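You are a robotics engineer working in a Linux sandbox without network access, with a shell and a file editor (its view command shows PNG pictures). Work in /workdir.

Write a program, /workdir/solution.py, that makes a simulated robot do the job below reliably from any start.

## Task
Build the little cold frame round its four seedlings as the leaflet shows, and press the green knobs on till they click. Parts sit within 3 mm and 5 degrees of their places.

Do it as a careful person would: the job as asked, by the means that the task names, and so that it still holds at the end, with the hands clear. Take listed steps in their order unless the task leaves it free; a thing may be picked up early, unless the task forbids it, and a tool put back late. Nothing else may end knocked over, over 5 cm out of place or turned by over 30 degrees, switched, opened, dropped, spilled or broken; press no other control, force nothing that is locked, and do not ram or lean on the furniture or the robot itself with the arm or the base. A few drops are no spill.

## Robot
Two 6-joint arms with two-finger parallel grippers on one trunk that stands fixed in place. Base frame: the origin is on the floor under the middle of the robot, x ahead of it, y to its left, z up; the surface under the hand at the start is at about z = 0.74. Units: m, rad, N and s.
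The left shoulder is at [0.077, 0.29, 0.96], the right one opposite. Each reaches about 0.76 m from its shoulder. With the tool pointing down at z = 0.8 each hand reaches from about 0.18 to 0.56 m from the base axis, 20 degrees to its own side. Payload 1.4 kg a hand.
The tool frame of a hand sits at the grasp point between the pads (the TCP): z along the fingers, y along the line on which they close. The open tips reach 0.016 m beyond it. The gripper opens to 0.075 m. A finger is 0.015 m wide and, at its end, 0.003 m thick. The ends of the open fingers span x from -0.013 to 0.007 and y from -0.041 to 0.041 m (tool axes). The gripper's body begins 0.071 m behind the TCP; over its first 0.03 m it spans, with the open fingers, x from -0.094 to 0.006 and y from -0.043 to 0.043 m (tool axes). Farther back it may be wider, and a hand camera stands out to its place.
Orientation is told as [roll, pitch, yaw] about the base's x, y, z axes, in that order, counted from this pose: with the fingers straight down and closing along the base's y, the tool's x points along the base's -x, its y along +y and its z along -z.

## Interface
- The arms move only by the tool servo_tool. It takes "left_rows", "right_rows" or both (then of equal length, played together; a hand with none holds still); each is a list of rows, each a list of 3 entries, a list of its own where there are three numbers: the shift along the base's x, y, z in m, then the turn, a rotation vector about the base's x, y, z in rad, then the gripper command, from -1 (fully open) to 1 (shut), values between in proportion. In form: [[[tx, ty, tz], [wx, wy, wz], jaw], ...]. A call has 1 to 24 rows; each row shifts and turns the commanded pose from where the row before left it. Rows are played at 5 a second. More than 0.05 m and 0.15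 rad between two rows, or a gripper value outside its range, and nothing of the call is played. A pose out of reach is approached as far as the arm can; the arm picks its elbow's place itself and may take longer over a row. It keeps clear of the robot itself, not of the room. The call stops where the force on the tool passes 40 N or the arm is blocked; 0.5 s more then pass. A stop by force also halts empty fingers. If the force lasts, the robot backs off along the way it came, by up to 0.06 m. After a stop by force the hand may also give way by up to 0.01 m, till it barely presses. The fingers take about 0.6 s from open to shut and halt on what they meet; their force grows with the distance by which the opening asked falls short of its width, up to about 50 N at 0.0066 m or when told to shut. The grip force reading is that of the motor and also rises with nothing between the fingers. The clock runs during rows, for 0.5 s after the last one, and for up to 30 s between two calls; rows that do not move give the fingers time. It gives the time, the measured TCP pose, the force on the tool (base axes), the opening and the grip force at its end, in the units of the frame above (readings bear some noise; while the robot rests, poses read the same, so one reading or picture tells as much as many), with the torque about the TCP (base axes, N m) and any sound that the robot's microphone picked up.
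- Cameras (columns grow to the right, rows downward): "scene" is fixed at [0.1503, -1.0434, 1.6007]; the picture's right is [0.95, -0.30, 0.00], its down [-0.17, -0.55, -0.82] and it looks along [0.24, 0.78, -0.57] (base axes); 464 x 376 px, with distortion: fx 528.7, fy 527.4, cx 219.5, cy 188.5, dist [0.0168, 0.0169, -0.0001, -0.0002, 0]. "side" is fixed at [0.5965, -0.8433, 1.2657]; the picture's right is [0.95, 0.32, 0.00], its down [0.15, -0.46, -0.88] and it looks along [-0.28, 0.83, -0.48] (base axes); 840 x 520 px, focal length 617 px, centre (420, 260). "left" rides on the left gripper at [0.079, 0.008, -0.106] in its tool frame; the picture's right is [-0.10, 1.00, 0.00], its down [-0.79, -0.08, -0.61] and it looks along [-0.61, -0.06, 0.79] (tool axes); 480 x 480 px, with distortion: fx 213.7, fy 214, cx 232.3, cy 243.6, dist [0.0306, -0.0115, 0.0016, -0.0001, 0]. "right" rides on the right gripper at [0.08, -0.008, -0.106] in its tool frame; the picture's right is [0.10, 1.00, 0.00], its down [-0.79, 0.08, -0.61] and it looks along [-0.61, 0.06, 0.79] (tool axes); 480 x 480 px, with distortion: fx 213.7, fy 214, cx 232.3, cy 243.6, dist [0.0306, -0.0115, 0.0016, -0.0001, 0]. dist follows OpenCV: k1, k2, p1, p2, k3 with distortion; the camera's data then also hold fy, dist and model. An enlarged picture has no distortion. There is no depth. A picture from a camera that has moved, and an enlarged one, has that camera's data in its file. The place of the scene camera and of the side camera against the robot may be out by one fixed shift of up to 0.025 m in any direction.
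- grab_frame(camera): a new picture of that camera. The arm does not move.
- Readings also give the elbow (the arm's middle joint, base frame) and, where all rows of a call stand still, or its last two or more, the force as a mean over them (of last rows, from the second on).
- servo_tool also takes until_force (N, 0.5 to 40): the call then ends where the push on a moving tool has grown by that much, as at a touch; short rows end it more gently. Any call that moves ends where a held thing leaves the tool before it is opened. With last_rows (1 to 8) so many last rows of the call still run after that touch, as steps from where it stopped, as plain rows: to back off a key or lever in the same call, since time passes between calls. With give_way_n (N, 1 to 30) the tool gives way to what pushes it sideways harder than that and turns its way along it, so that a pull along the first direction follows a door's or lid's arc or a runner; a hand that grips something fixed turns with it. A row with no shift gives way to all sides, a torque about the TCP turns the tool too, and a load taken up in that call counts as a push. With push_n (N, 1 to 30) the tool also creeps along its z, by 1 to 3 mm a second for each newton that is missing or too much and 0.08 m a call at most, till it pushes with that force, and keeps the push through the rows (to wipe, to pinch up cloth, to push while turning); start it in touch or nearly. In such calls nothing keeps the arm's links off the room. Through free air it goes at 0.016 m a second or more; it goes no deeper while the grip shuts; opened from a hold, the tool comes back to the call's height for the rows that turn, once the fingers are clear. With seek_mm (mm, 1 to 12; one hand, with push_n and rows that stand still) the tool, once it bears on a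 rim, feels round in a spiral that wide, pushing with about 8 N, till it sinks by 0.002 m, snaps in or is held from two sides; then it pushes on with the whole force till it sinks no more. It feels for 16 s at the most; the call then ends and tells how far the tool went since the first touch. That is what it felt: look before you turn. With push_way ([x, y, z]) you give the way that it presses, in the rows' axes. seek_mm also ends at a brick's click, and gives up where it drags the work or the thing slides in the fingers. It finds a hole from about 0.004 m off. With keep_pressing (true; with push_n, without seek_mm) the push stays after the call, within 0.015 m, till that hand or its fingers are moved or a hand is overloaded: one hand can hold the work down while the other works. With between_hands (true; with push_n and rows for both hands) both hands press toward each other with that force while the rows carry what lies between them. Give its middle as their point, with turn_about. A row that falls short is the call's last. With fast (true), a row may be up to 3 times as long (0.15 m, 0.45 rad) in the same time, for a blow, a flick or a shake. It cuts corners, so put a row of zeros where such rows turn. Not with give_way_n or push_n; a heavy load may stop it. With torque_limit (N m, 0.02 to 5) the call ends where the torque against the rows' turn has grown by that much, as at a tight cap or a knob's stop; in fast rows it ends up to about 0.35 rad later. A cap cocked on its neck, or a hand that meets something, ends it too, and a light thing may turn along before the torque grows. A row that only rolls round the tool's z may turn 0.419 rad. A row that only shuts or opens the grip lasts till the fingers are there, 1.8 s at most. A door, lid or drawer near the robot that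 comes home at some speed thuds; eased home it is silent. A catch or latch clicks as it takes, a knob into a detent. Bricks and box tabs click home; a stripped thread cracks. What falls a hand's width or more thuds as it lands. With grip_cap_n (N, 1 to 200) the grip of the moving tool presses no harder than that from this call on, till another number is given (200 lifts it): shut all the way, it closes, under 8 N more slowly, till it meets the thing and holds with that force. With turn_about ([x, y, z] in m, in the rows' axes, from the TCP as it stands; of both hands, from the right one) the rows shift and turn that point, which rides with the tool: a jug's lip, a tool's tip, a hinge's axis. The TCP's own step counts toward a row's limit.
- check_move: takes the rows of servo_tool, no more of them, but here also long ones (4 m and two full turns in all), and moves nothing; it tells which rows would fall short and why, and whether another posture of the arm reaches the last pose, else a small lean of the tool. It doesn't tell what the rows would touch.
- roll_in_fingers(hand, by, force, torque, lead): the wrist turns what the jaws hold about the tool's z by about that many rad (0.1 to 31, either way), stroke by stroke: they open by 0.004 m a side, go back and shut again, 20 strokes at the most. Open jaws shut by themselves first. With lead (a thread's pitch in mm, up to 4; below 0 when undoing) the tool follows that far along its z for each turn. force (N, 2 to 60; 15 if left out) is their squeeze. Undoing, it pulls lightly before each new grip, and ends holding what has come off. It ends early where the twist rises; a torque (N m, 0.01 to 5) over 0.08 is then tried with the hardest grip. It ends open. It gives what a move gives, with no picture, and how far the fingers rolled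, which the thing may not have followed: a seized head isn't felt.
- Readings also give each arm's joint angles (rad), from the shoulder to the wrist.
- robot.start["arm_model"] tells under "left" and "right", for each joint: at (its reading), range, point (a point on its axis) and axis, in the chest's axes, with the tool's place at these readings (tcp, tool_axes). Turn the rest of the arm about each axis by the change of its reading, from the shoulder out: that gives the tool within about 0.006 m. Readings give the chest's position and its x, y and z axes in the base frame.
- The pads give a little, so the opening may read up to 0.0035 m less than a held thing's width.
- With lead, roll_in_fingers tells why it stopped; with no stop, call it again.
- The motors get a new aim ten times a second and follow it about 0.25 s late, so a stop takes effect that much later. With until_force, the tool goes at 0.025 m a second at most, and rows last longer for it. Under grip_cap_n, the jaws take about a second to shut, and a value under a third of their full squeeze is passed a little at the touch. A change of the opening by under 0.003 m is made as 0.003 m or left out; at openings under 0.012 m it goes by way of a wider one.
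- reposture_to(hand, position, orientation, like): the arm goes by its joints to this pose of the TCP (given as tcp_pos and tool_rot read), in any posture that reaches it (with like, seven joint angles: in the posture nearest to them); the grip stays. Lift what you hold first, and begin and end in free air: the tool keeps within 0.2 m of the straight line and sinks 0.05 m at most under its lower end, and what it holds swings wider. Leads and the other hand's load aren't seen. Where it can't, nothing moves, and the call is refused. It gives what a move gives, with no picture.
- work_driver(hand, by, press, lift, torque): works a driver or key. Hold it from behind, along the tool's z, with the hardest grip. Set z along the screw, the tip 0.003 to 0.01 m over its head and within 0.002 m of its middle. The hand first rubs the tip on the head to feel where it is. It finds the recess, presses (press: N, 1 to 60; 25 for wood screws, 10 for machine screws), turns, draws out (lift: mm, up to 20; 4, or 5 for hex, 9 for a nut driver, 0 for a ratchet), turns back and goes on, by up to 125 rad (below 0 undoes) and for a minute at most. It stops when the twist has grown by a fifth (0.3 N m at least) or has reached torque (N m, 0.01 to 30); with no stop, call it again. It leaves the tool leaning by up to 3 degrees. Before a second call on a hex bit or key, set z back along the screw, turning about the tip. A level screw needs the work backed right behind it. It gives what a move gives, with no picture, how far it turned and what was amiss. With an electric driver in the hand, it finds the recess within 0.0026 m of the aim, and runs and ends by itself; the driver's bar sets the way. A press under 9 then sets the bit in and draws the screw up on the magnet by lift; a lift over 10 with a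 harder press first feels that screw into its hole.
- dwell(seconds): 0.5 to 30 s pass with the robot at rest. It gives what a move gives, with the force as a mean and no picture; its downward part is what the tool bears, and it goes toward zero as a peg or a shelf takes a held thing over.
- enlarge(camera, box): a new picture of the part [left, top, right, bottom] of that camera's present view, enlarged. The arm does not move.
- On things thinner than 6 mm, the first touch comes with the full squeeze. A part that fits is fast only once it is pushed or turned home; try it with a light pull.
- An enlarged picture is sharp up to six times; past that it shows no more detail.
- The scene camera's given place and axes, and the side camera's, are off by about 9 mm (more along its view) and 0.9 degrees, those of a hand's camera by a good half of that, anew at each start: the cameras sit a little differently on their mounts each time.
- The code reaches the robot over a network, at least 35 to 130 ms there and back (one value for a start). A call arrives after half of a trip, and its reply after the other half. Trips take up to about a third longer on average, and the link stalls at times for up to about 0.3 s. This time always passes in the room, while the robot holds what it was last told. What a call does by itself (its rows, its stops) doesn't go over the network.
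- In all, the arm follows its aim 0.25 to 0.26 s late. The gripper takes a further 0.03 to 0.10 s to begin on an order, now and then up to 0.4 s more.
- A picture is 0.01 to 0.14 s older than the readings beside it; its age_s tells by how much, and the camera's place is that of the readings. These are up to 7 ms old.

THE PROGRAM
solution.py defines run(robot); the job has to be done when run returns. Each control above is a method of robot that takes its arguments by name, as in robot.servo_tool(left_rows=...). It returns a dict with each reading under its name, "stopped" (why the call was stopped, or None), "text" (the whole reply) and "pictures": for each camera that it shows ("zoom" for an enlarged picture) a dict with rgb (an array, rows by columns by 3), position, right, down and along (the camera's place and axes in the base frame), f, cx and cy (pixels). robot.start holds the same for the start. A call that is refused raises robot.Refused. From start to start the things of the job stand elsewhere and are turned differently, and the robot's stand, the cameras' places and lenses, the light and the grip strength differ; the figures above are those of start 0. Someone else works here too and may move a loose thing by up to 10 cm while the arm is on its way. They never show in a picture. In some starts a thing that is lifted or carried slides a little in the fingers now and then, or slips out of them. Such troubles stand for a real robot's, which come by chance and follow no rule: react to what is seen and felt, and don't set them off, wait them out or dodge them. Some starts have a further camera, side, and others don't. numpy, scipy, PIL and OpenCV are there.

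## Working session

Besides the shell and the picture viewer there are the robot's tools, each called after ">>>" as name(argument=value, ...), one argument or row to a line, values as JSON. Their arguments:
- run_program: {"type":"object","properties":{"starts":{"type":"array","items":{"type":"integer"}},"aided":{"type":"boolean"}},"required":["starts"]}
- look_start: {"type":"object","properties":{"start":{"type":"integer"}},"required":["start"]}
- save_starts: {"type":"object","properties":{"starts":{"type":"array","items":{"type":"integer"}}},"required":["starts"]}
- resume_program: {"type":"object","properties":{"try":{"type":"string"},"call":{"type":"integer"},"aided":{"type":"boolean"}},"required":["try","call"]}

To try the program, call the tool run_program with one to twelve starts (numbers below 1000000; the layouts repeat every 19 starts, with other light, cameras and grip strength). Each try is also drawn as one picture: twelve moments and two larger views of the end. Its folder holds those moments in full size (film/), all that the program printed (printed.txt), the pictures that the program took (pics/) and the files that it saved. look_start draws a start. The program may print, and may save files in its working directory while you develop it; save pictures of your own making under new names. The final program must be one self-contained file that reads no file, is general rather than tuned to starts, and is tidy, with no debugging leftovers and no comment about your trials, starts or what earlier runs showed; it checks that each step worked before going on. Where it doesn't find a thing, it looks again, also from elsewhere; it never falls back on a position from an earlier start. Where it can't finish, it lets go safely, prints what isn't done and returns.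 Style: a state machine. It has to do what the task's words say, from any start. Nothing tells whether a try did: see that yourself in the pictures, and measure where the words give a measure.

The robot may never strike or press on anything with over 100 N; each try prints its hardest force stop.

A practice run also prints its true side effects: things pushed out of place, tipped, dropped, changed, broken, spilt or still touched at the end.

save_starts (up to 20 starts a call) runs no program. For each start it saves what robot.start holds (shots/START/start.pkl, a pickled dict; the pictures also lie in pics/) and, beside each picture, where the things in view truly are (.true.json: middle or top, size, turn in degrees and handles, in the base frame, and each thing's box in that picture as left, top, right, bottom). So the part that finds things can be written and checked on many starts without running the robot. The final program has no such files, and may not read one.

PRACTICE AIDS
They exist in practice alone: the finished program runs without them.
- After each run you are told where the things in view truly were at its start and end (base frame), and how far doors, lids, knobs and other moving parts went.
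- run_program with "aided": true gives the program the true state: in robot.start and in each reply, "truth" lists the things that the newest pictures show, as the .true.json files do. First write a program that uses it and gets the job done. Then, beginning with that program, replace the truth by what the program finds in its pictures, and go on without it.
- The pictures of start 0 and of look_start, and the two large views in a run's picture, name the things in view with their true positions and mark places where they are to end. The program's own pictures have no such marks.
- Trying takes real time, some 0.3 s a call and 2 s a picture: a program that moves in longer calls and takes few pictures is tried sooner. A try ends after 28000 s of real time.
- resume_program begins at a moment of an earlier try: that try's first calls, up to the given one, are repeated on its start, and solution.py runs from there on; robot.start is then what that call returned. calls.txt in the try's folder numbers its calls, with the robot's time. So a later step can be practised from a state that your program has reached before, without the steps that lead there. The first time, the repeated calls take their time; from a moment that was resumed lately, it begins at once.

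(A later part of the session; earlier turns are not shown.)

```bash
cd /workdir; ls; wc -l src/*.py dev/*.py; cat dev/suffix.py; cat dev/build.py
```

```text
dev
pics
runs
shots
solution.py
src
src_017
start0
view
    91 src/a_geometry.py
   281 src/b_shapes.py
   221 src/c_vision.py
   306 src/d_arm.py
   255 src/e_bench.py
   288 src/f_plan.py
   415 src/g_job.py
    18 dev/a1.py
    30 dev/a2.py
    27 dev/a3.py
     4 dev/build.py
    61 dev/e1.py
   179 dev/e2.py
    93 dev/e3.py
     6 dev/ed.py
    26 dev/exp_stiff.py
     8 dev/fv.py
     8 dev/k1.py
    49 dev/k2.py
    11 dev/k3.py
    45 dev/kin.py
     7 dev/m1.py
    11 dev/m2.py
    33 dev/m3.py
    40 dev/m4.py
    19 dev/m5.py
    25 dev/m6.py
    10 dev/m_base.py
    21 dev/m_cal.py
     8 dev/m_col.py
    28 dev/m_err.py
    31 dev/m_err2.py
    21 dev/m_fing.py
    31 dev/m_fr.py
    19 dev/m_leaf.py
    26 dev/m_post.py
    19 dev/m_pot.py
    34 dev/m_rest.py
    13 dev/m_tip.py
    14 dev/mont.py
    14 dev/p1.py
    35 dev/p2.py
    14 dev/p3.py
    13 dev/p4.py
     5 dev/p5.py
    18 dev/p6.py
    18 dev/p7.py
    12 dev/p8.py
     7 dev/p9.py
    56 dev/pfit.py
    52 dev/probe.py
    57 dev/probe2.py
    15 dev/s1.py
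    11 dev/s2.py
   151 dev/suffix.py
    28 dev/t_base.py
    12 dev/t_plan.py
    76 dev/trk0.py
    10 dev/truth.py
    32 dev/util.py
    13 dev/world.py
    29 dev/x_fine.py
    28 dev/x_rep.py
    37 dev/x_survey.py
  3575 total


# ---- development harness ----
import os, pickle, time, sys, builtins, traceback, json
np.set_printoptions(precision=2, suppress=True, linewidth=190)
DEV = dict(n=0, k=0, clock=0.0, out=None, fits=[], job=None)


def trace(*a):
    if DEV['out']:
        print('%4d %6.1f' % (DEV['n'], DEV['clock']), *a, file=DEV['out'], flush=True)


class Recorder:
    def __init__(self, robot):
        self.r, self.start, self.Refused = robot, robot.start, robot.Refused

    def __getattr__(self, name):
        def call(**kw):
            reply = getattr(self.r, name)(**kw)
            DEV['n'] += 1
            DEV['clock'] = reply.get('clock', DEV['clock'])
            if name != 'enlarge':
                h = 'left' if 'left_rows' in kw else 'right'
                odd = [l for l in reply['text'].split('\n') if not l.startswith(('left', 'right', 'chest', 'clock', 'truth', 'stopped', 'heard'))] + [(k, reply[k]) for k in reply if not k.startswith(('left', 'right', 'chest', 'clock', 'truth', 'stopped', 'text', 'pictures'))]
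                opts = {k: v for k, v in kw.items() if not k.endswith('rows')}
                if opts or reply['stopped'] or odd or DEV.get('all') or sys._getframe(3).f_code.co_name in ('grip', 'bear'):
                    trace('   ', h[0], len(kw.get(h + '_rows', [])), 'rows', opts, 'at', (np.array(reply[h + '_tcp_pos']) * 1000).round(1).tolist(), 'F', reply[h + '_wrist_force'],
                          'w %.1f' % (reply[h + '_width'] * 1000), 'g', reply[h + '_grasp_force'], (reply['stopped'] or '')[:75], odd or '')
            return reply
        return call


def overlay(view, things, others=(), scale=1):
    im = cv2.resize((view.rgb * (0.7 + 0.3 * view.clear[..., None])).astype(np.uint8), None, fx=scale, fy=scale, interpolation=cv2.INTER_CUBIC)
    for k, t in enumerate(things):
        e = visible_edges(t, view, [o for o in others if o.kind != t.kind or norm(o.pose[:3, 3] - t.pose[:3, 3]) > .012])
        if len(e):
            for p in view.project(carry(t.pose, e[:, :3]))[0]:
                cv2.circle(im, tuple(np.clip((p + .5) * scale * 8 - 4, -1e5, 1e5).astype(int)), 5, (255, 0, 255) if k == 0 else (0, 90, 255), -1, cv2.LINE_AA, 3)
    return im


class Saver(pickle.Pickler):
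    def persistent_id(self, o):
        if isinstance(o, Recorder): return ('robot',)
        if isinstance(o, Shape):
            for k, s in [*SHAPES.items(), ('finger', FINGER), ('palm', PALM), ('unseen', UNSEEN.shape), ('stand', STAND.shape)]:
                if s is o: return ('shape', k)
        if isinstance(o, type) and o.__name__ in globals() and globals()[o.__name__] is o: return ('class', o.__name__)
        if isinstance(o, np.ndarray) and o.ndim == 2 and o.shape[1] == 6 and len(o) > 3000: return ('none',)
        if isinstance(o, np.ndarray) and o.ndim >= 2 and o.shape[:2] == (480, 480) and o.dtype == np.float32 and o.ndim == 3: return ('none',)


class Loader(pickle.Unpickler):
    robot = None
    def persistent_load(self, p):
        if p[0] == 'robot': return self.robot
        if p[0] == 'shape': return {**SHAPES, 'finger': FINGER, 'palm': PALM, 'unseen': UNSEEN.shape, 'stand': STAND.shape}[p[1]]
        if p[0] == 'class': return globals()[p[1]]


def load(path, robot=None):
    l = Loader(open(path, 'rb')); l.robot = robot
    return l.load()


def instrument():
    global fit
    plain = fit
    def logged(freedoms, things, views, others=(), **kw):
        who = sys._getframe(1).f_code.co_name
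        if who == 'observe': who = sys._getframe(2).f_code.co_name
        quiet = who in ('sight_base', 'spot', 'sight_fingers')
        before = [n.offset for n in freedoms]
        if not quiet:
            DEV['k'] += 1
            with open('fits/%04d.pkl' % DEV['k'], 'wb') as f: Saver(f).dump((freedoms, things, views, list(others)))
        shares = plain(freedoms, things, views, others, **kw)
        if not quiet:
            moved = ['%s %.1f/%.1f' % (getattr(n, 'kind', 'hand')[:5], norm(untwist(inverse(b) @ n.offset)[:3]) * 1000, norm(untwist(inverse(b) @ n.offset)[3:]) / DEG) for n, b in zip(freedoms, before)]
            trace('  fit', DEV['k'], who, things[0].kind, shares, *moved)
            cv2.imwrite('fits/%04d.jpg' % DEV['k'], np.hstack([overlay(v, things, others) for v in views[:3]])[..., ::-1])
        return shares
    fit = logged
    def wrap(name):
        method = getattr(Job, name)
        def state(self):
            m = self.move
            trace('STATE', name, *([m.arm.name, m.thing.kind, m.thing.pose[:3, 3] * 1000, 'to', (m.seat.pose[:3, 3] * 1000).round(), 'tilt %.0f' % (180 - lean(m.grasp) / DEG)] if name == 'grasp' else []))
            with open('snaps/%d.pkl' % DEV['n'], 'wb') as f: Saver(f).dump((name, DEV['n'], self))
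            if name == 'choose' and self.seats and any(k in STOP_AFTER and not self.free_seats(k) for k in self.seats): return None
            try: return method(self)
            except Trouble as t:
                trace('TROUBLE', t); print(DEV['n'], name, 'trouble:', t); raise
        state.__name__ = name
        setattr(Job, name, state)
    for name in STATES:
        if hasattr(Job, name): wrap(name)
    def after(name, note):
        method = getattr(Job, name)
        def noted(self, *a, **k):
            r = method(self, *a, **k); note(self, r, *a); return r
        setattr(Job, name, noted)
    def note_measure(self, r, *a):
        t = self.move.thing; e = step_between(self.goal.pose, t.pose)
        trace('      off', e[:3] * 1000, e[3:] / DEG, 'miss %.1f' % (level_miss(t, self.goal.pose) * 1000))
    after('measure', note_measure)
    glide = Arm.glide
    def noted_glide(self, steps, **k):
        a = self.frames(self.joints)[3]; r = glide(self, steps, **k)
        with open('glides.txt', 'a') as f: print(DEV['n'], self.side, int(bool(r)), *np.round(np.array(steps)[-1] * 1000, 2), *np.round(step_between(a, self.frames(self.joints)[3]) * 1000, 2), file=f)
        return r
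    Arm.glide = noted_glide
    spot = Job.spot
    def noted_spot(self, kind, views, *a, **k):
        if kind == 'leaflet' and not os.path.exists('survey.pkl'):
            with open('survey.pkl', 'wb') as f: Saver(f).dump((self.base, views))
        return spot(self, kind, views, *a, **k)
    Job.spot = noted_spot
    after('calibrate', lambda self, r, *a: trace('  calibrate', r.round(1)))
    after('spot', lambda self, r, kind, *a: trace('  spot', kind, [(t.pose[:2, 3] * 1000).round().tolist() for t in self.all(kind)]))


STATES = 'wake survey choose grasp slide carry insert press release verify recover relocate inspect give_up finish'.split()
STOP_AFTER, RESUME, AT = [], None, None


def run(robot):
    os.makedirs('fits', exist_ok=True); os.makedirs('snaps', exist_ok=True)
    DEV['out'] = open('trace.txt', 'w'); t0 = time.time()
    instrument()
    robot = Recorder(robot)
    if RESUME:
        name, DEV['n'], job = load(RESUME, robot)
        for arm in job.arms:
            errors, arm.errors = arm.errors, 0 * arm.errors
            arm.postures = arm.sample_postures(); arm.errors = errors
        fresh = Job(robot); fresh.surveyed = True
        for k, v in vars(fresh).items(): job.__dict__.setdefault(k, v)
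        for a, b in zip(job.arms, fresh.arms):
            for k, v in vars(b).items(): a.__dict__.setdefault(k, v)
        job.wake = getattr(job, AT or name)
    else:
        job = Job(robot)
    DEV['job'] = job
    try:
        job.run()
    except Exception:
        traceback.print_exc(file=sys.stdout, limit=-4)
    print('done', {k: sum(s.part is not None for s in v) for k, v in job.seats.items()}, 'real %.0f cpu %.0f' % (time.time() - t0, time.process_time()))
import glob,re,sys
src=''.join(re.sub(r'^from [a-z]_\w+ import \*\n','\n',open(f).read()) for f in sorted(glob.glob('/workdir/src/[a-z]_*.py')))
for extra in sys.argv[1:]: src+=(extra+'\n') if '=' in extra else open(f'/workdir/dev/{extra}.py').read()
open('/workdir/solution.py','w').write(src); compile(src,'solution.py','exec'); print(src.count('\n'),'lines')
```

```bash
cd /workdir; cat src/g_job.py
```

```text
from f_plan import *

# ----------------------------------------------------------------------------
# The job, as a state machine: each state is a method that returns the next one.
# ----------------------------------------------------------------------------

SLIDE_DOUBT = spread(2, 2, yaw=0.7)
MARKS = ('base', 'post', 'frame', 'knob', 'post rack', 'pane rack')
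SETBACKS = 10


class Lost(Trouble):
    """A thing is not where it should be."""

    def __init__(self, thing):
        super().__init__(f'the {thing.kind} is not where it should be')
        self.thing = thing


def is_flat(thing):
    return thing.kind not in ('pot', 'knob', 'lid')


def grip_doubt(thing, size=1.0):
    """How a held thing may lie otherwise between the pads."""
    sway = 0.2 if is_flat(thing) else size
    return spread(2 * size, 0.25, 2 * size, sway, 2 * size, sway, about=inverse(thing.offset))


def straighten(thing):
    """A flat thing lies flat between the pads: takes the rest out of its offset in the hand."""
    if is_flat(thing):
        tool = inverse(thing.offset)
        axis = np.eye(3)[abs(tool[:3, 1]).argmax()]
        axis *= axis @ tool[:3, 1] / abs(axis @ tool[:3, 1])
        thing.offset = inverse(stepped(tool, [*-axis * (axis @ tool[:3, 3]), *np.cross(tool[:3, 1], axis)]))


def foot_misses(thing, goal):
    """For the corners of the thing's foot: the way from where they would be at the goal to where they are."""
    corners = np.vstack(thing.shape.solids)
    foot = corners[corners[:, 2] < corners[:, 2].min() + 1 * MM] * ((1, 1, 1) if thing.shape.symmetry else (0, 0, 1))
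    return carry(thing.pose, foot) - carry(goal, foot)


def level_miss(thing, goal):
    return norm(foot_misses(thing, goal)[:, :2]).max()


def sits_on(thing, seat):
    """Whether the thing is in its seat, turned any of the ways that look alike."""
    off, symmetry = inverse(seat.pose) @ thing.pose, thing.shape.symmetry or 1e-6
    turned = (heading(off) + symmetry / 2) % symmetry - symmetry / 2
    return norm(off[:3, 3]) < 3 * MM and np.hypot(lean(off), turned) < 5 * DEG


def has_clicked(arm):
    return 'snap' in arm.heard or 'click' in arm.heard


class Job(Planner):
    def __init__(self, robot):
        super().__init__(robot)
        self.move, self.origin, self.goal, self.anchor = None, None, None, None
        self.troubles, self.surveys, self.surveyed, self.unpressed = [], 0, False, []

    def run(self):
        state = self.wake
        while state:
            try:
                state = state()
            except Trouble as trouble:
                self.troubles.append(trouble)
                state = self.recover if len(self.troubles) <= SETBACKS else self.give_up

    # Before the building.

    def wake(self):
        """Calibrates each arm by looking at the base from many postures."""
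        for arm in self.arms:
            self.park(arm)
        sightings, tips, misfits, self.base = [], {}, np.zeros(0), None
        for arm in self.arms:
            self.find_base(arm)
            for count, _ in enumerate(self.tour(arm, self.varied_postures(arm, 7 + len(self.troubles)))):
                if arm not in tips and (seen := self.sight_fingers(arm)) is not None:
                    tips[arm] = seen
                view = self.look(arm, self.base.corners(), 25)
                pose = self.sight_base(view)
                if pose is not None:
                    pose = pose @ turn('z', np.pi * (pose[:2, 0] @ self.base.pose[:2, 0] < 0))
                    sightings.append((arm, arm.read_joints(), inverse(view.pose) @ pose))
                if sightings and (count == 1 or count >= 6):
                    misfits = self.calibrate(sightings, tips)
            self.park(arm)
        if len(tips) < 2 or (misfits < 6).sum() < 0.8 * max(14, len(misfits)):
            raise Trouble('the arms are not calibrated')
        self.things.append(self.base)
        self.lay_out_seats()
        return self.survey

    def half_table(self, arm):
        return grid(np.arange(0.24, 0.8, 0.04), np.arange(-0.1, 0.6, 0.04) * -arm.side, [TABLE])

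    def find_base(self, arm):
        middle = grid(np.arange(0.3, 0.6, 0.04), np.arange(-0.15, 0.3, 0.04), [TABLE])
        for _ in self.tour(arm, self.cover(arm, middle, 3 + len(self.troubles))):
            pose = self.sight_base(self.look(arm))
            if pose is not None:
                self.base = self.base or Thing('base', upright(pose, TABLE + BOARD * MM))
                return
        raise Trouble('the base is not to be seen')

    def survey(self):
        """Finds whatever is not known yet, and the holders anew. Each survey looks from more places than the last."""
        self.surveys += 1
        views = []
        for arm in self.arms:
            arm.opening = 0.0
            views += [self.look(arm) for _ in self.tour(arm, self.cover(arm, self.half_table(arm), min(3 + self.surveys, 7)))]
            self.park(arm)
        for holder in [self.base] + self.racks():
            self.find_again(holder, views)
        for kind in self.missing():
            self.spot(kind, views)
        if self.missing():
            raise Trouble(f'a {self.missing()[0]} is not to be seen')
        for rack in self.racks():
            if len(self.riders(rack)) > 1:
                self.check_rack(rack)
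        self.surveyed = True
        return self.choose

    # One part after another.

    def choose(self):
        self.move = None
        if not self.surveyed:
            return self.survey
        if any('pop' in arm.heard for arm in self.arms):
            self.unpressed = [seat for seat in self.seats['knob'] if seat.part]
        for arm in self.arms:
            arm.heard = ''
        kind = next((kind for kind in self.seats if self.free_seats(kind)), None)
        if self.unpressed:
            self.move = self.plan_press(self.unpressed[0])
        elif kind:
            self.move = self.plan_slide(kind) or self.plan_clearing() or self.plan_move(kind)
        return self.grasp if self.move else self.inspect

    def reach(self, arm, tool, rise):
        """Takes the hand to a height above the tool pose."""
        postures = arm.posture(shift(z=np.array([0, rise])) @ tool)[0]
        self.make_way(arm, postures)
        self.travel(arm, postures[1])

    def observe(self, arms, thing, freedom, holder, points):
        """Fits the thing, and the holder with what is fixed to it, to new views of the points. Gives the two matching shares."""
        views = [self.look(arm, points, 25) for arm in arms]
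        marks = [other for other in self.things if holder and other.rides_on(holder) and other is not thing and other.kind in MARKS]
        freedoms = {holder: SLIDE_DOUBT} if holder else {}
        freedoms.update({arm.hand: HAND_DOUBT for arm in arms if marks or thing is not arm.held})
        known, holder_known = thing.offset, holder and holder.offset
        shares = fit({**freedoms, thing: freedom}, [thing] + marks, views, self.things)
        share, holder_share = shares[0], shares[1:].max(initial=0)
        if holder and max(share, holder_share) < FOUND:
            holder.offset = holder_known
        if share < FOUND:
            thing.offset = known
        elif thing.kind == 'post' and thing.parent is holder and self.face_post(thing, views):
            raise Trouble('the grooves of a post face another way than they seemed to')
        return share, holder_share

    def sight(self, arms, thing, size=1.0):
        """Measures a thing that stands on the table or in its holder. Tells whether it is there."""
        return self.observe(arms, thing, size * holder_doubt(thing), thing.parent, thing.corners())[0] >= FOUND

    def grasp(self):
        arm, thing, grasp, seat = self.move
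        handling = HANDLING[thing.kind]
        arm.opening = handling.width + 2 * PICK_GAP
        self.reach(arm, standing(thing.pose) @ grasp, handling.lift)
        eyes = [arm]
        if not self.sight(eyes, thing):
            eyes = [arm, self.other(arm)]
            self.watch(eyes[1], thing.corners(), 40 * DEG)
            if not self.sight(eyes, thing):
                raise Lost(thing)
        for _ in range(3):
            arm.bring(standing(thing.pose) @ grasp, until_force=12)
            self.sight(eyes, thing, 0.4)
            if norm((standing(thing.pose) @ grasp - arm.hand.pose)[:3, 3] * (1, 1, 0.7)) < 1.8 * MM:
                break
        off = untwist(inverse(arm.hand.pose) @ thing.pose @ grasp)
        arm.grip(0.0, grip_cap_n=handling.squeeze)
        self.check_hold(arm, thing)
        if not isinstance(seat, Seat):
            return self.slide
        if seat in self.unpressed:
            self.anchor = arm.hand.pose
            return self.press
        self.origin = Seat(thing.kind, standing(thing.offset), thing.parent)
        thing.parent, thing.offset = arm.hand, twist(off * (1, 0, 1, 1, 1, 1)) @ inverse(grasp)
        arm.held = thing
        arm.rise(handling.lift)
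        return self.carry

    def slide(self):
        arm, handle, _, goal = self.move
        holder, start = handle.parent or handle, standing(handle.pose)
        self.shifts[holder] += 1
        moves = stepped(start, np.linspace(0, 1, 9)[1:, None] * step_between(start, goal.pose)) @ inverse(start)
        arm.glide(step_between(arm.hand.pose, moves @ arm.hand.pose))
        holder.offset = moves[-2] @ holder.offset
        arm.grip(HANDLING[handle.kind].width + 2 * PICK_GAP)
        arm.rise(HANDLING[handle.kind].lift)
        if holder is not self.base:
            self.check_rack(holder)
        elif not self.sight([arm], holder, 1.5):
            raise Lost(holder)
        return self.choose

    def holds(self, arm, thing):
        return abs(arm.read('width') + 1.5 * MM - HANDLING[thing.kind].width) < 3.5 * MM and arm.read('width') > 1.5 * MM

    def check_hold(self, arm, thing):
        if not self.holds(arm, thing):
            raise Lost(thing)

    def carry(self):
        arm, thing, _, seat = self.move
        handling = HANDLING[thing.kind]
        self.check_hold(arm, thing)
        straighten(thing)
        self.observe([arm], thing, grip_doubt(thing), None, thing.corners())
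        goals = turn('z', np.array(handling.turns) * 2 * np.pi / handling.grasps.shape[1])
        tools = seat.pose @ goals @ inverse(thing.offset)
        costs = rate(arm, tools, seat.hover, handling.width + 2 * RELEASE_GAP, self.fixtures(thing), care=0.1)
        if not np.isfinite(costs.min()):
            raise Trouble(f'the {thing.kind} can not be brought to its place as it is held')
        self.goal = Node(goals[costs.argmin()], seat)
        self.reach(arm, tools[costs.argmin()], seat.hover)
        if seat.parent:
            self.watch(self.other(arm), self.scene_points(), 35 * DEG, (arm.hand.pose @ arm.mount)[:3, 3] - seat.pose[:3, 3])
        return self.insert

    def scene_points(self):
        """Corners of a box around the seat and the part that hangs over it."""
        thing, seat = self.move.thing, self.move.seat
        corners = np.vstack(thing.shape.solids)
        half = np.maximum(abs(corners[:, :2]).max(0) + 0.012, 0.055 if thing.kind == 'knob' else 0.04)
        return carry(self.goal.pose, block(*half, (-0.01, seat.entry + min(corners[:, 2].max(), 0.05))))

    def measure(self, size=1.0):
        """Measures the part against its seat, with the cameras of both hands. Gives its matching share."""
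        arm, thing, _, seat = self.move
        if arm.held:
            self.check_hold(arm, thing)
            straighten(thing)
        freedom = grip_doubt(thing, size) if arm.held else spread(1, 1, 1, 1, 1, 1 * bool(thing.shape.symmetry))
        points = np.vstack([self.scene_points(), thing.corners()])
        share, holder_share = self.observe(self.arms if seat.parent else [arm], thing, freedom, seat.parent, points)
        if seat.parent and holder_share < FOUND:
            raise Lost(seat.parent)
        return share

    def align(self, offset, tolerance):
        """Brings the held part to an offset from its seat."""
        arm, thing, _, seat = self.move
        for attempt in range(7):
            goal = offset @ self.goal.pose
            poised = norm((thing.pose - goal)[:3, 2]) < 3 * DEG and abs((thing.pose - goal)[2, 3]) < 2 * MM
            if poised and level_miss(thing, goal) < tolerance * (1 + 0.1 * attempt):
                return
            arm.bring(goal @ inverse(thing.offset), until_force=10)
            self.measure(0.5)

    def height(self):
        """How far the part's foot is above its seat, at the highest."""
        return foot_misses(self.move.thing, self.goal.pose)[:, 2].max()

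    def lower(self):
        """Lets the part down, at first only into the mouth of its seat. Tells whether it has gone all the way."""
        arm, thing, _, seat = self.move
        self.anchor = arm.hand.pose
        for level in (max(seat.entry - 7 * MM, -3 * MM), -3 * MM):
            if self.height() > max(level, 0) + 1 * MM:
                if arm.rise(level - self.height(), until_force=8) or self.height() > max(level, 0) + 4.5 * MM:
                    break
        self.measure(0.7)
        return self.height() < HANDLING[thing.kind].home and level_miss(thing, self.goal.pose) < 4 * MM

    def insert(self):
        """Tries the seat till the part goes in, each time a little farther from where the cameras have it."""
        arm, thing, _, seat = self.move
        self.measure()
        if 'pane' in thing.kind:
            self.align(shift(z=seat.hover), 1.5 * MM)
        for attempt in range(9):
            aside = 0.3 * MM * max(attempt - 1, 0) * np.array([np.cos(2.4 * attempt), np.sin(2.4 * attempt)])
            self.align(shift(*aside, seat.entry + 3 * MM), 1.0 * MM if seat.parent and thing.kind != 'pot' else 1.4 * MM)
            if self.lower():
                return self.press if seat in self.seats['knob'] else self.release
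            arm.rise(seat.entry + 5 * MM - self.height())
            self.measure()
        raise Trouble(f'the {thing.kind} does not go in')

    def press(self):
        """Pushes the knob down, harder and harder, till it clicks. One that has clicked before may stay silent."""
        arm, seat = self.move.arm, self.move.seat
        for force in (6, 11, 16, 20, 24, 27, 30, 33, 35, 35):
            if has_clicked(arm) or arm.bear(force, self.anchor):
                break
        for _ in range(5):
            if arm.load() > 3:
                arm.bear(1, self.anchor)
        if seat in self.unpressed:
            self.unpressed.remove(seat)
        elif not has_clicked(arm):
            raise Trouble('the knob does not click')
        return self.release

    def release(self):
        arm, thing, _, seat = self.move
        arm.grip(HANDLING[thing.kind].width + 2 * RELEASE_GAP)
        arm.held = None
        thing.ride(seat.parent)
        arm.rise(min(seat.hover, 0.06))
        return self.choose if seat.part is thing else self.verify

    def verify(self):
        arm, thing, _, seat = self.move
        thing.offset = seat.offset @ self.goal.offset
        share = self.measure()
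        if share < FOUND:
            self.watch(arm, self.scene_points(), 55 * DEG)
            share = self.measure()
        if share < FOUND:
            raise Lost(thing)
        if seat not in self.seats[thing.kind]:
            return self.choose
        if thing.kind == 'knob' and not has_clicked(arm):
            self.unpressed.append(seat)
        elif thing.kind != 'knob' and not sits_on(thing, seat):
            raise Trouble(f'the {thing.kind} is not in its place')
        seat.part = thing
        if thing.kind == 'frame':
            for upper in self.seats['knob'] + self.seats['lid']:
                upper.offset, upper.parent = inverse(seat.offset) @ upper.offset, thing
        return self.choose

    # The end, and setbacks.

    def inspect(self):
        """Looks the finished cold frame over with both hands. A lid that has come out of its place is put in anew."""
        frame, = self.all('frame')
        points = np.vstack([frame.corners(), self.base.corners()])
        for arm in self.arms:
            self.watch(arm, points, 45 * DEG)
        for seat in self.seats['lid']:
            lid = seat.part
            share = self.observe(self.arms, lid, spread(2, 2, 2, 1, 1, 1), frame, frame.corners())[0]
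            if share < FOUND or not sits_on(lid, seat):
                seat.part = None
                raise Lost(lid) if share < FOUND else Trouble('a lid is not in its place')
        return self.finish

    def recover(self):
        """Frees the hand, taking a held part back to where it came from, and has the table surveyed anew."""
        trouble, self.surveyed = self.troubles[-1], False
        if not self.seats:
            return self.wake
        if self.move:
            arm, thing, _, seat = self.move
            self.failures.append(self.move)
            if arm.held and self.holds(arm, thing):
                arm.rise(np.clip(seat.pose[2, 3] + seat.hover - thing.pose[2, 3], 0, seat.hover))
                self.move, self.origin = self.move._replace(seat=self.origin), seat
                return self.carry
            if arm.held and norm((thing.pose - seat.pose)[:2, 3]) < 0.02:
                return self.release
            if arm.held:
                thing.parent, thing.offset = self.origin.parent, self.origin.offset
            self.let_go(arm, thing)
        if isinstance(trouble, Lost) and trouble.thing in self.loose('pot', 'frame', 'knob', 'lid'):
            self.things.remove(trouble.thing)
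        return self.choose

    def let_go(self, arm, thing):
        handling = HANDLING[thing.kind]
        arm.grip(handling.width + 2 * PICK_GAP)
        arm.held = None
        arm.rise(np.clip(0.96 - arm.hand.pose[2, 3], 0, handling.lift))

    def give_up(self):
        """Lowers a held part till it rests, lets go and tells what is left to do."""
        if self.move:
            arm, thing = self.move[:2]
            if arm.held:
                arm.rise(TABLE - thing.corners()[:, 2].min(), until_force=6)
                thing.ride(None)
            self.let_go(arm, thing)
        left = [f'{len(self.free_seats(kind))} x {kind}' for kind in self.seats if self.free_seats(kind)]
        left += ['a knob that may be loose'] * bool(self.unpressed)
        print(f'Stopped, since {self.troubles[-1]}. Not done: {", ".join(left) if self.seats else "all of it"}.')
        return self.finish

    def finish(self):
        for arm in self.arms:
            self.park(arm)
        return None


def run(robot):
    Job(robot).run()
```

```bash
cd /workdir; cat src/d_arm.py
```

```text
from c_vision import *

# ----------------------------------------------------------------------------
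# The arms: kinematics, solids and motion.
# ----------------------------------------------------------------------------

UPPER_ARM, FOREARM, WRIST, ELBOW_BEND = 0.264, 0.2522, 0.0739, 0.2402
FINGER_TIP = shift(0.044, 0, 0.1664)
LOWER = np.array([-2.583, -1.536, 0.035, -1.536, 0.035, -2.059])
UPPER = np.array([3.019, 2.059, 3.054, 1.536, 3.107, 2.059])
DOWN = turn('y', np.pi)
SHOULDER = shift(z=0.96)
OPEN = 0.075
STIFFNESS = np.array([300, 330, 400, 23, 23, 15])

FINGER_SECTIONS = [((-8, 7), 3, 16), ((-23, 8), 5, -2), ((-40, 10), 8, -20), ((-58, 11), 14, -35),
                   ((-92, 13), 18, -49), ((-92, 13), 18, -62)]
FINGER = Shape([np.vstack([grid(x, (0, y), [z]) for x, y, z in pair]) for pair in zip(FINGER_SECTIONS, FINGER_SECTIONS[1:])],
               [line((5.95, 2.88, 13), (5.9, 5.6, -2), ANY, 1), line((3, 0, 14.2), (-4, 0, 14.2), ANY, 1),
                line((-7.14, 0, 12), (-17.8, 0, 0), ANY, 1), line((4.55, 1.2, 16), (4.55, 1.9, 16), ANY, 0.15)], spacing=7)
FINGER.opaque = Shape([block(1, 1, (-61, -60))])
PALM = Shape([block((-94, 12), 48, (-95, -53)), drum((-190, 31), (-95, 31), x=-44), block((-14, 70), 12, (-112, -100)),
              carry(shift(79, 0, -106) @ turn('y', -0.66), block(12, 20, 12))], spacing=14)
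LINKS = [Shape([block(40, 40, (-40, 300))], spacing=40), Shape([block(42, 36, (-30, 280))], spacing=25),
         Shape([block((-92, 36), 36, (-30, 108))], spacing=20)]


def chain(side, joints):
    """Poses of the upper arm, the forearm, the wrist and the tool. The side is 1 on the right and -1 on the left."""
    q = np.moveaxis(joints, -1, 0)
    upper = shift(0.06, -0.3 * side) @ SHOULDER @ turn('z', side * q[0]) @ shift(0.02) @ turn('y', q[1])
    fore = upper @ shift(z=UPPER_ARM) @ turn('y', q[2] - ELBOW_BEND)
    wrist = fore @ shift(z=FOREARM) @ turn('y', q[3] + ELBOW_BEND)
    return upper, fore, wrist, wrist @ shift(z=WRIST) @ turn('x', side * (q[4] - np.pi / 2)) @ turn('z', side * q[5]) @ FINGER_TIP


def solve(side, tool):
    """Joint angles for a pose of the tool, and by how much the arm could stretch farther."""
    hand = inverse(shift(0.06, -0.3 * side) @ SHOULDER) @ tool @ inverse(FINGER_TIP)
    swing = np.arctan2(hand[..., 1, 3], hand[..., 0, 3])
    hand = turn('z', -swing) @ hand
    sway, pitch = -np.arcsin(hand[..., 1, 2].clip(-1, 1)), np.arctan2(hand[..., 0, 2], hand[..., 2, 2]) % (2 * np.pi)
    roll = heading(turn('x', -sway) @ turn('y', -pitch) @ hand)
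    out, up = hand[..., 0, 3] - 0.02 - WRIST * np.sin(pitch), hand[..., 2, 3] - WRIST * np.cos(pitch)
    span = np.hypot(out, up)
    elbow = np.arccos(((span ** 2 - UPPER_ARM ** 2 - FOREARM ** 2) / (2 * UPPER_ARM * FOREARM)).clip(-1, 1))
    lift = np.arctan2(out, up) - np.arctan2(FOREARM * np.sin(elbow), UPPER_ARM + FOREARM * np.cos(elbow))
    joints = [side * swing, lift, elbow + ELBOW_BEND, pitch - lift - elbow - ELBOW_BEND, side * sway + np.pi / 2, side * roll]
    return np.stack(joints, -1), UPPER_ARM + FOREARM - span


def hand_pose(point, bearing, tilt):
    """The tool at the point, leaning from the vertical so that the fingers point toward the bearing."""
    return shift(*np.moveaxis(np.asarray(point), -1, 0)) @ turn('z', bearing) @ turn('y', -tilt) @ DOWN


def finger_poses(opening):
    return shift(y=opening / 2), shift(y=-opening / 2) @ np.diag([1.0, -1.0, 1.0, 1.0])


STAND = Thing('stand', np.eye(4), shape=Shape([block((-170, 167), 440, (810, 862)), block((-75, 0), 40, (860, 1600)),
                                               block((10, 110), (250, 350), (860, 1000)),
                                               block((10, 110), (-350, -250), (860, 1000))], spacing=200))

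# What the readings leave out: joint offsets, the joints' give under the hand's weight, the seat of the
# camera, and the seat of the arm.
OFFSETS, GIVE, CAMERA_SEAT, ARM_SEAT = slice(0, 6), slice(6, 10), slice(10, 16), slice(16, 21)
ERROR_SIZES = np.array([0.02, 0.02, 0.02, 0.035, 0.025, 0.035] + [0.02] * 4 + [0.004, 0.004, 0.009] + [0.008] * 3
                       + [0.005, 0.003, 0.01, 0.01, 0.01])


def levers(side, joints):
    """How far the hand's weight hangs out from each of the four joints that bear it."""
    upper, fore, wrist, tool = chain(side, joints)
    weight = (tool @ shift(-0.04, 0, -0.1))[..., :3, 3]
    pivots = [(upper, 1), (fore, 1), (wrist, 1), (wrist @ shift(z=WRIST), 0)]
    return np.stack([np.cross(pose[..., :3, axis], weight - pose[..., :3, 3])[..., 2] * (-1 if axis else -side)
                     for pose, axis in pivots], -1)


class Arm:
    """One arm. Joints and poses are the true ones, as far as the calibration knows, unless named as read.

    The hand is a node at the tool, made anew after each move; views and the held thing ride on it.
    """

    def __init__(self, robot, name):
        self.robot, self.name, self.side = robot, name, 1 if name == 'right' else -1
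        self.reading, self.errors = robot.start, np.zeros(len(ERROR_SIZES))
        self.lens = {key: robot.start['pictures'][name][key] for key in ('f', 'cx', 'cy')}
        self.size = robot.start['pictures'][name]['rgb'].shape[0]
        self.given_mount = inverse(chain(self.side, self.read_joints())[3]) @ camera_pose(robot.start['pictures'][name])
        self.opening, self.table_colour, self.held, self.heard = self.read('width'), None, None, ''
        self.postures = self.sample_postures()
        self.renew_hand()

    def read(self, key):
        return self.reading[f'{self.name}_{key}']

    def read_joints(self):
        return np.delete(self.read('joint angles'), 2)

    def bend(self, joints, errors):
        sag = levers(self.side, joints) * errors[GIVE]
        return errors[OFFSETS] + np.insert(sag, [0, 4], 0, axis=-1)

    @staticmethod
    def seat(errors):
        return SHOULDER @ twist([*errors[ARM_SEAT], 0]) @ inverse(SHOULDER)

    def tool_at(self, read_joints, errors):
        return self.seat(errors) @ chain(self.side, read_joints + self.bend(read_joints, errors))[3]

    def mount_at(self, errors):
        return self.given_mount @ twist(errors[CAMERA_SEAT])

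    @property
    def joints(self):
        return self.read_joints() + self.bend(self.read_joints(), self.errors)

    @property
    def mount(self):
        return self.mount_at(self.errors)

    def renew_hand(self):
        self.hand = Node(self.frames(self.joints)[3])
        if self.held:
            self.held.parent = self.hand

    def frames(self, joints):
        return [self.seat(self.errors) @ pose for pose in chain(self.side, joints)]

    def as_read(self, joints):
        return joints - self.bend(joints - self.errors[OFFSETS], self.errors)

    def slack(self, joints):
        """The least angle left to a joint's stop or to the stretched elbow."""
        aim = self.as_read(joints)
        return np.minimum(np.minimum(aim - LOWER, UPPER - aim).min(-1), (aim[..., 2] - ELBOW_BEND) / 2 - 0.05)

    def posture(self, tool):
        """Joints for a pose of the tool, and their slack, which is below 0 where the pose is out of reach."""
        joints, spare = solve(self.side, inverse(self.seat(self.errors)) @ tool)
        return joints, np.where(spare > 0, self.slack(joints), spare - 0.1)

    def sample_postures(self):
        """A stock of postures over the table to choose viewpoints from."""
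        draw = np.random.default_rng(0).uniform((-1.2, 0.18, 0.83, -2.1, -0.3, -0.6), (1.4, 0.6, 1.16, 2.1, 0.9, 0.6), (40000, 6))
        swing, radius, height, bearing, tilt, sway = draw.T
        swing = swing * self.side
        points = np.stack([0.06 + radius * np.cos(swing), radius * np.sin(swing) - 0.3 * self.side, height], 1)
        joints, slack = self.posture(hand_pose(points, swing + bearing, tilt) @ turn('x', sway))
        return joints[(slack > 0.12) & (points[:, 0] > 0.22) & (abs(points[:, 1]) < 0.5)]

    def cameras(self, postures):
        return self.frames(postures)[3] @ self.mount

    def in_sight(self, postures, points):
        """For each posture and point: whether the camera has it clear of the fingers, and how far away it is."""
        cameras = self.cameras(postures)
        pixels = project(self.lens, cameras, points)[0] / self.size
        limit = np.clip(0.42 + 0.9 * (abs(pixels[..., 0] - 0.5) - 0.15), 0.42, 0.6)
        shown = (abs(pixels[..., 0] - 0.5) < 0.46) & (pixels[..., 1] > 0.04) & (pixels[..., 1] < limit)
        return shown, norm(points - cameras[:, None, :3, 3])

    def parts(self, joints=None, opening=None):
        """The fingers, the palm and the links, as things."""
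        *links, tool = self.frames(self.joints if joints is None else joints)
        fingers = finger_poses(max(self.read('width'), self.opening) if opening is None else opening)
        return ([Thing('finger', tool @ pose, shape=FINGER) for pose in fingers] + [Thing('palm', tool, shape=PALM)]
                + [Thing('link', pose, shape=shape) for pose, shape in zip(links, LINKS)])

    def servo(self, rows, **options):
        try:
            self.reading = self.robot.servo_tool(**{f'{self.name}_rows': rows}, **options)
        except self.robot.Refused as refusal:
            return str(refusal)
        self.heard += str(self.reading.get('heard') or '')
        self.renew_hand()
        return self.reading['stopped']

    def play(self, steps, speed=1.0, **options):
        """Plays steps of the commanded pose. Tells why the arm stopped, if it did."""
        jaw = float(np.clip(1 - 2 * self.opening / OPEN, -1, 1))
        rows = []
        for step in steps:
            count = int(max(norm(step[:3]) / 0.049, norm(step[3:]) / 0.147) / speed) + 1
            rows += [[(step[:3] / count).tolist(), (step[3:] / count).tolist(), jaw]] * count
        for first in range(0, len(rows), 24):
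            stop = self.servo(rows[first:first + 24], **options)
            if stop:
                return stop
        return None

    def steps_through(self, postures):
        poses = chain(self.side, self.as_read(np.vstack([self.joints, postures])))[3]
        return step_between(poses[:-1], poses[1:])

    def swing(self, legs):
        """Straight moves of the joints from posture to posture, with a short rest between them."""
        stations, postures = [self.joints, *legs], []
        for start, end in zip(stations, stations[1:]):
            path = np.linspace(start, end, 200)
            steps = self.steps_through(path)[1:]
            rows = np.cumsum(np.maximum(norm(steps[:, :3]) / 0.044, norm(steps[:, 3:]) / 0.132))
            cuts = np.searchsorted(rows, np.linspace(0, rows[-1], int(rows[-1]) + 2)[1:-1])
            postures += [*path[cuts + 1], end, end]
        return self.play(self.steps_through(postures[:-1]))

    def glide(self, steps, **options):
        """Straight moves of the hand; each step counts from where it is now."""
        return self.play(self.steps_through(self.posture(stepped(self.frames(self.joints)[3], steps))[0]), 0.6, **options)

    def bring(self, tool, **options):
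        """Takes the hand to a pose near by, sideways before downward, and nudges it till the readings show it there."""
        step = step_between(self.hand.pose, tool)
        goal = stepped(self.frames(self.joints)[3], step)
        stop = self.glide([step * (1, 1, 0, 1, 1, 1), step] if step[2] < -0.01 else [step], **options)
        for _ in range(3):
            step = step_between(self.hand.pose, goal)
            if stop or norm(step * (1, 1, 0.3, 0.06, 0.06, 0.06)) < 0.7 * MM:
                break
            stop = self.glide([step * (0.7, 0.7, 0.4, 0.7, 0.7, 0.7)], **options)
        return stop

    def rise(self, height, **options):
        return self.glide([[0, 0, height, 0, 0, 0]], **options)

    def load(self):
        return self.read('wrist_force')[2]

    def bear(self, force, anchor):
        """Presses straight down with about this force and keeps the hand over the anchor pose.

        Each joint is led by as much as it will give; else the soft wrist would swerve and drag the work along.
        """
        tool = self.frames(self.joints)[3]
        lifts = (self.frames(self.joints + 1e-4 * np.eye(6))[3][:, 2, 3] - tool[2, 3]) / 1e-4
        lead = np.clip(self.load() - force, -6, 12) * lifts / STIFFNESS
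        over = stepped(tool, step_between(tool, anchor) * (0.6, 0.6, 0, 0.6, 0.6, 0.6))
        return self.play([*self.steps_through([self.posture(over)[0] + lead]), *np.zeros((2, 6))], 0.15)

    def snap(self, points, margin):
        """A picture without distortion from the hand's camera, enlarged to the points and a margin in pixels."""
        low, high = np.zeros(2), np.full(2, float(self.size))
        if points is not None:
            pixels = project(self.lens, self.hand.pose @ self.mount, points)[0].clip(0, self.size)
            half = np.clip(np.ptp(pixels, axis=0).max() / 2 + margin, 50, self.size / 2)
            middle = np.clip((pixels.min(0) + pixels.max(0)) / 2, half, self.size - half)
            low, high = middle - half, middle + half
        return self.robot.enlarge(camera=self.name, box=[int(v) for v in (*low, *high)])['pictures']['zoom']

    def grip(self, opening, **options):
        self.opening = opening
        self.play(np.zeros((1, 6)), **options)

    def room(self, joints, obstacles, table=True):
        """How far the hand, the wrist, the forearm and the held thing keep from the obstacles."""
        parts = self.parts(joints)
        if self.held:
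            parts.append(Thing(self.held.kind, parts[2].pose @ self.held.offset))
        return clearance(parts[:3] + parts[4:], obstacles, table)

    def route(self, goal, obstacles, margin=0.015):
        """The shortest chain of straight joint moves to the goal that keeps clear, or None."""
        ends, weights = np.stack([self.joints, goal]), np.array([3, 3, 2, 1.3, 1, 0.7])
        tight = self.room(ends, obstacles)

        def clear(path):
            away = norm(self.frames(path)[3][:, None, :3, 3] - self.frames(ends)[3][:, :3, 3])
            needed = np.minimum((tight - 0.002 + 0.15 * away).min(1), margin)
            level = self.held is None or lean(self.frames(path)[3] @ self.held.offset) < max(25 * DEG, lean(self.held.pose) + 0.1)
            return (self.room(path, obstacles) >= needed) & level

        def passable(start, end):
            count = int(norm((end - start) * weights) / 0.1) + 3
            path = np.linspace(start, end, count)
            return all(clear(path[k::4]).all() for k in (2, 0, 1, 3) if k < count)

        if passable(*ends):
            return [goal]
        random = np.random.default_rng(0)
        for scatter in (0.06, 0.15, 0.3):
            blend = random.uniform(-0.3, 1.3, (150, 1)).clip(0, 1)
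            nodes = ends[0] + blend * (ends[1] - ends[0]) + random.normal(0, scatter, (150, 6)) / weights * 2
            nodes[:, 1:3] -= random.uniform(0, 0.25 + scatter, (150, 2)) * (1, 0.5)
            nodes = nodes[self.slack(nodes) > 0.02]
            nodes = np.vstack([ends, nodes[clear(nodes)][:60]])
            lengths, checked = norm((nodes[:, None] - nodes) * weights) + 0.5, {(0, 1): False}
            lengths[0, 1] = np.inf
            while len(checked) < 150:
                before = dijkstra(lengths, indices=0, return_predecessors=True)[1]
                order = [1]
                while order[0] > 0:
                    order.insert(0, before[order[0]])
                if order[0] < 0:
                    break
                for leg in zip(order, order[1:]):
                    if leg not in checked:
                        checked[leg] = passable(*nodes[list(leg)])
                    if not checked[leg]:
                        lengths[leg] = np.inf
                        break
                else:
                    return list(nodes[order[1:]])
        return None
```

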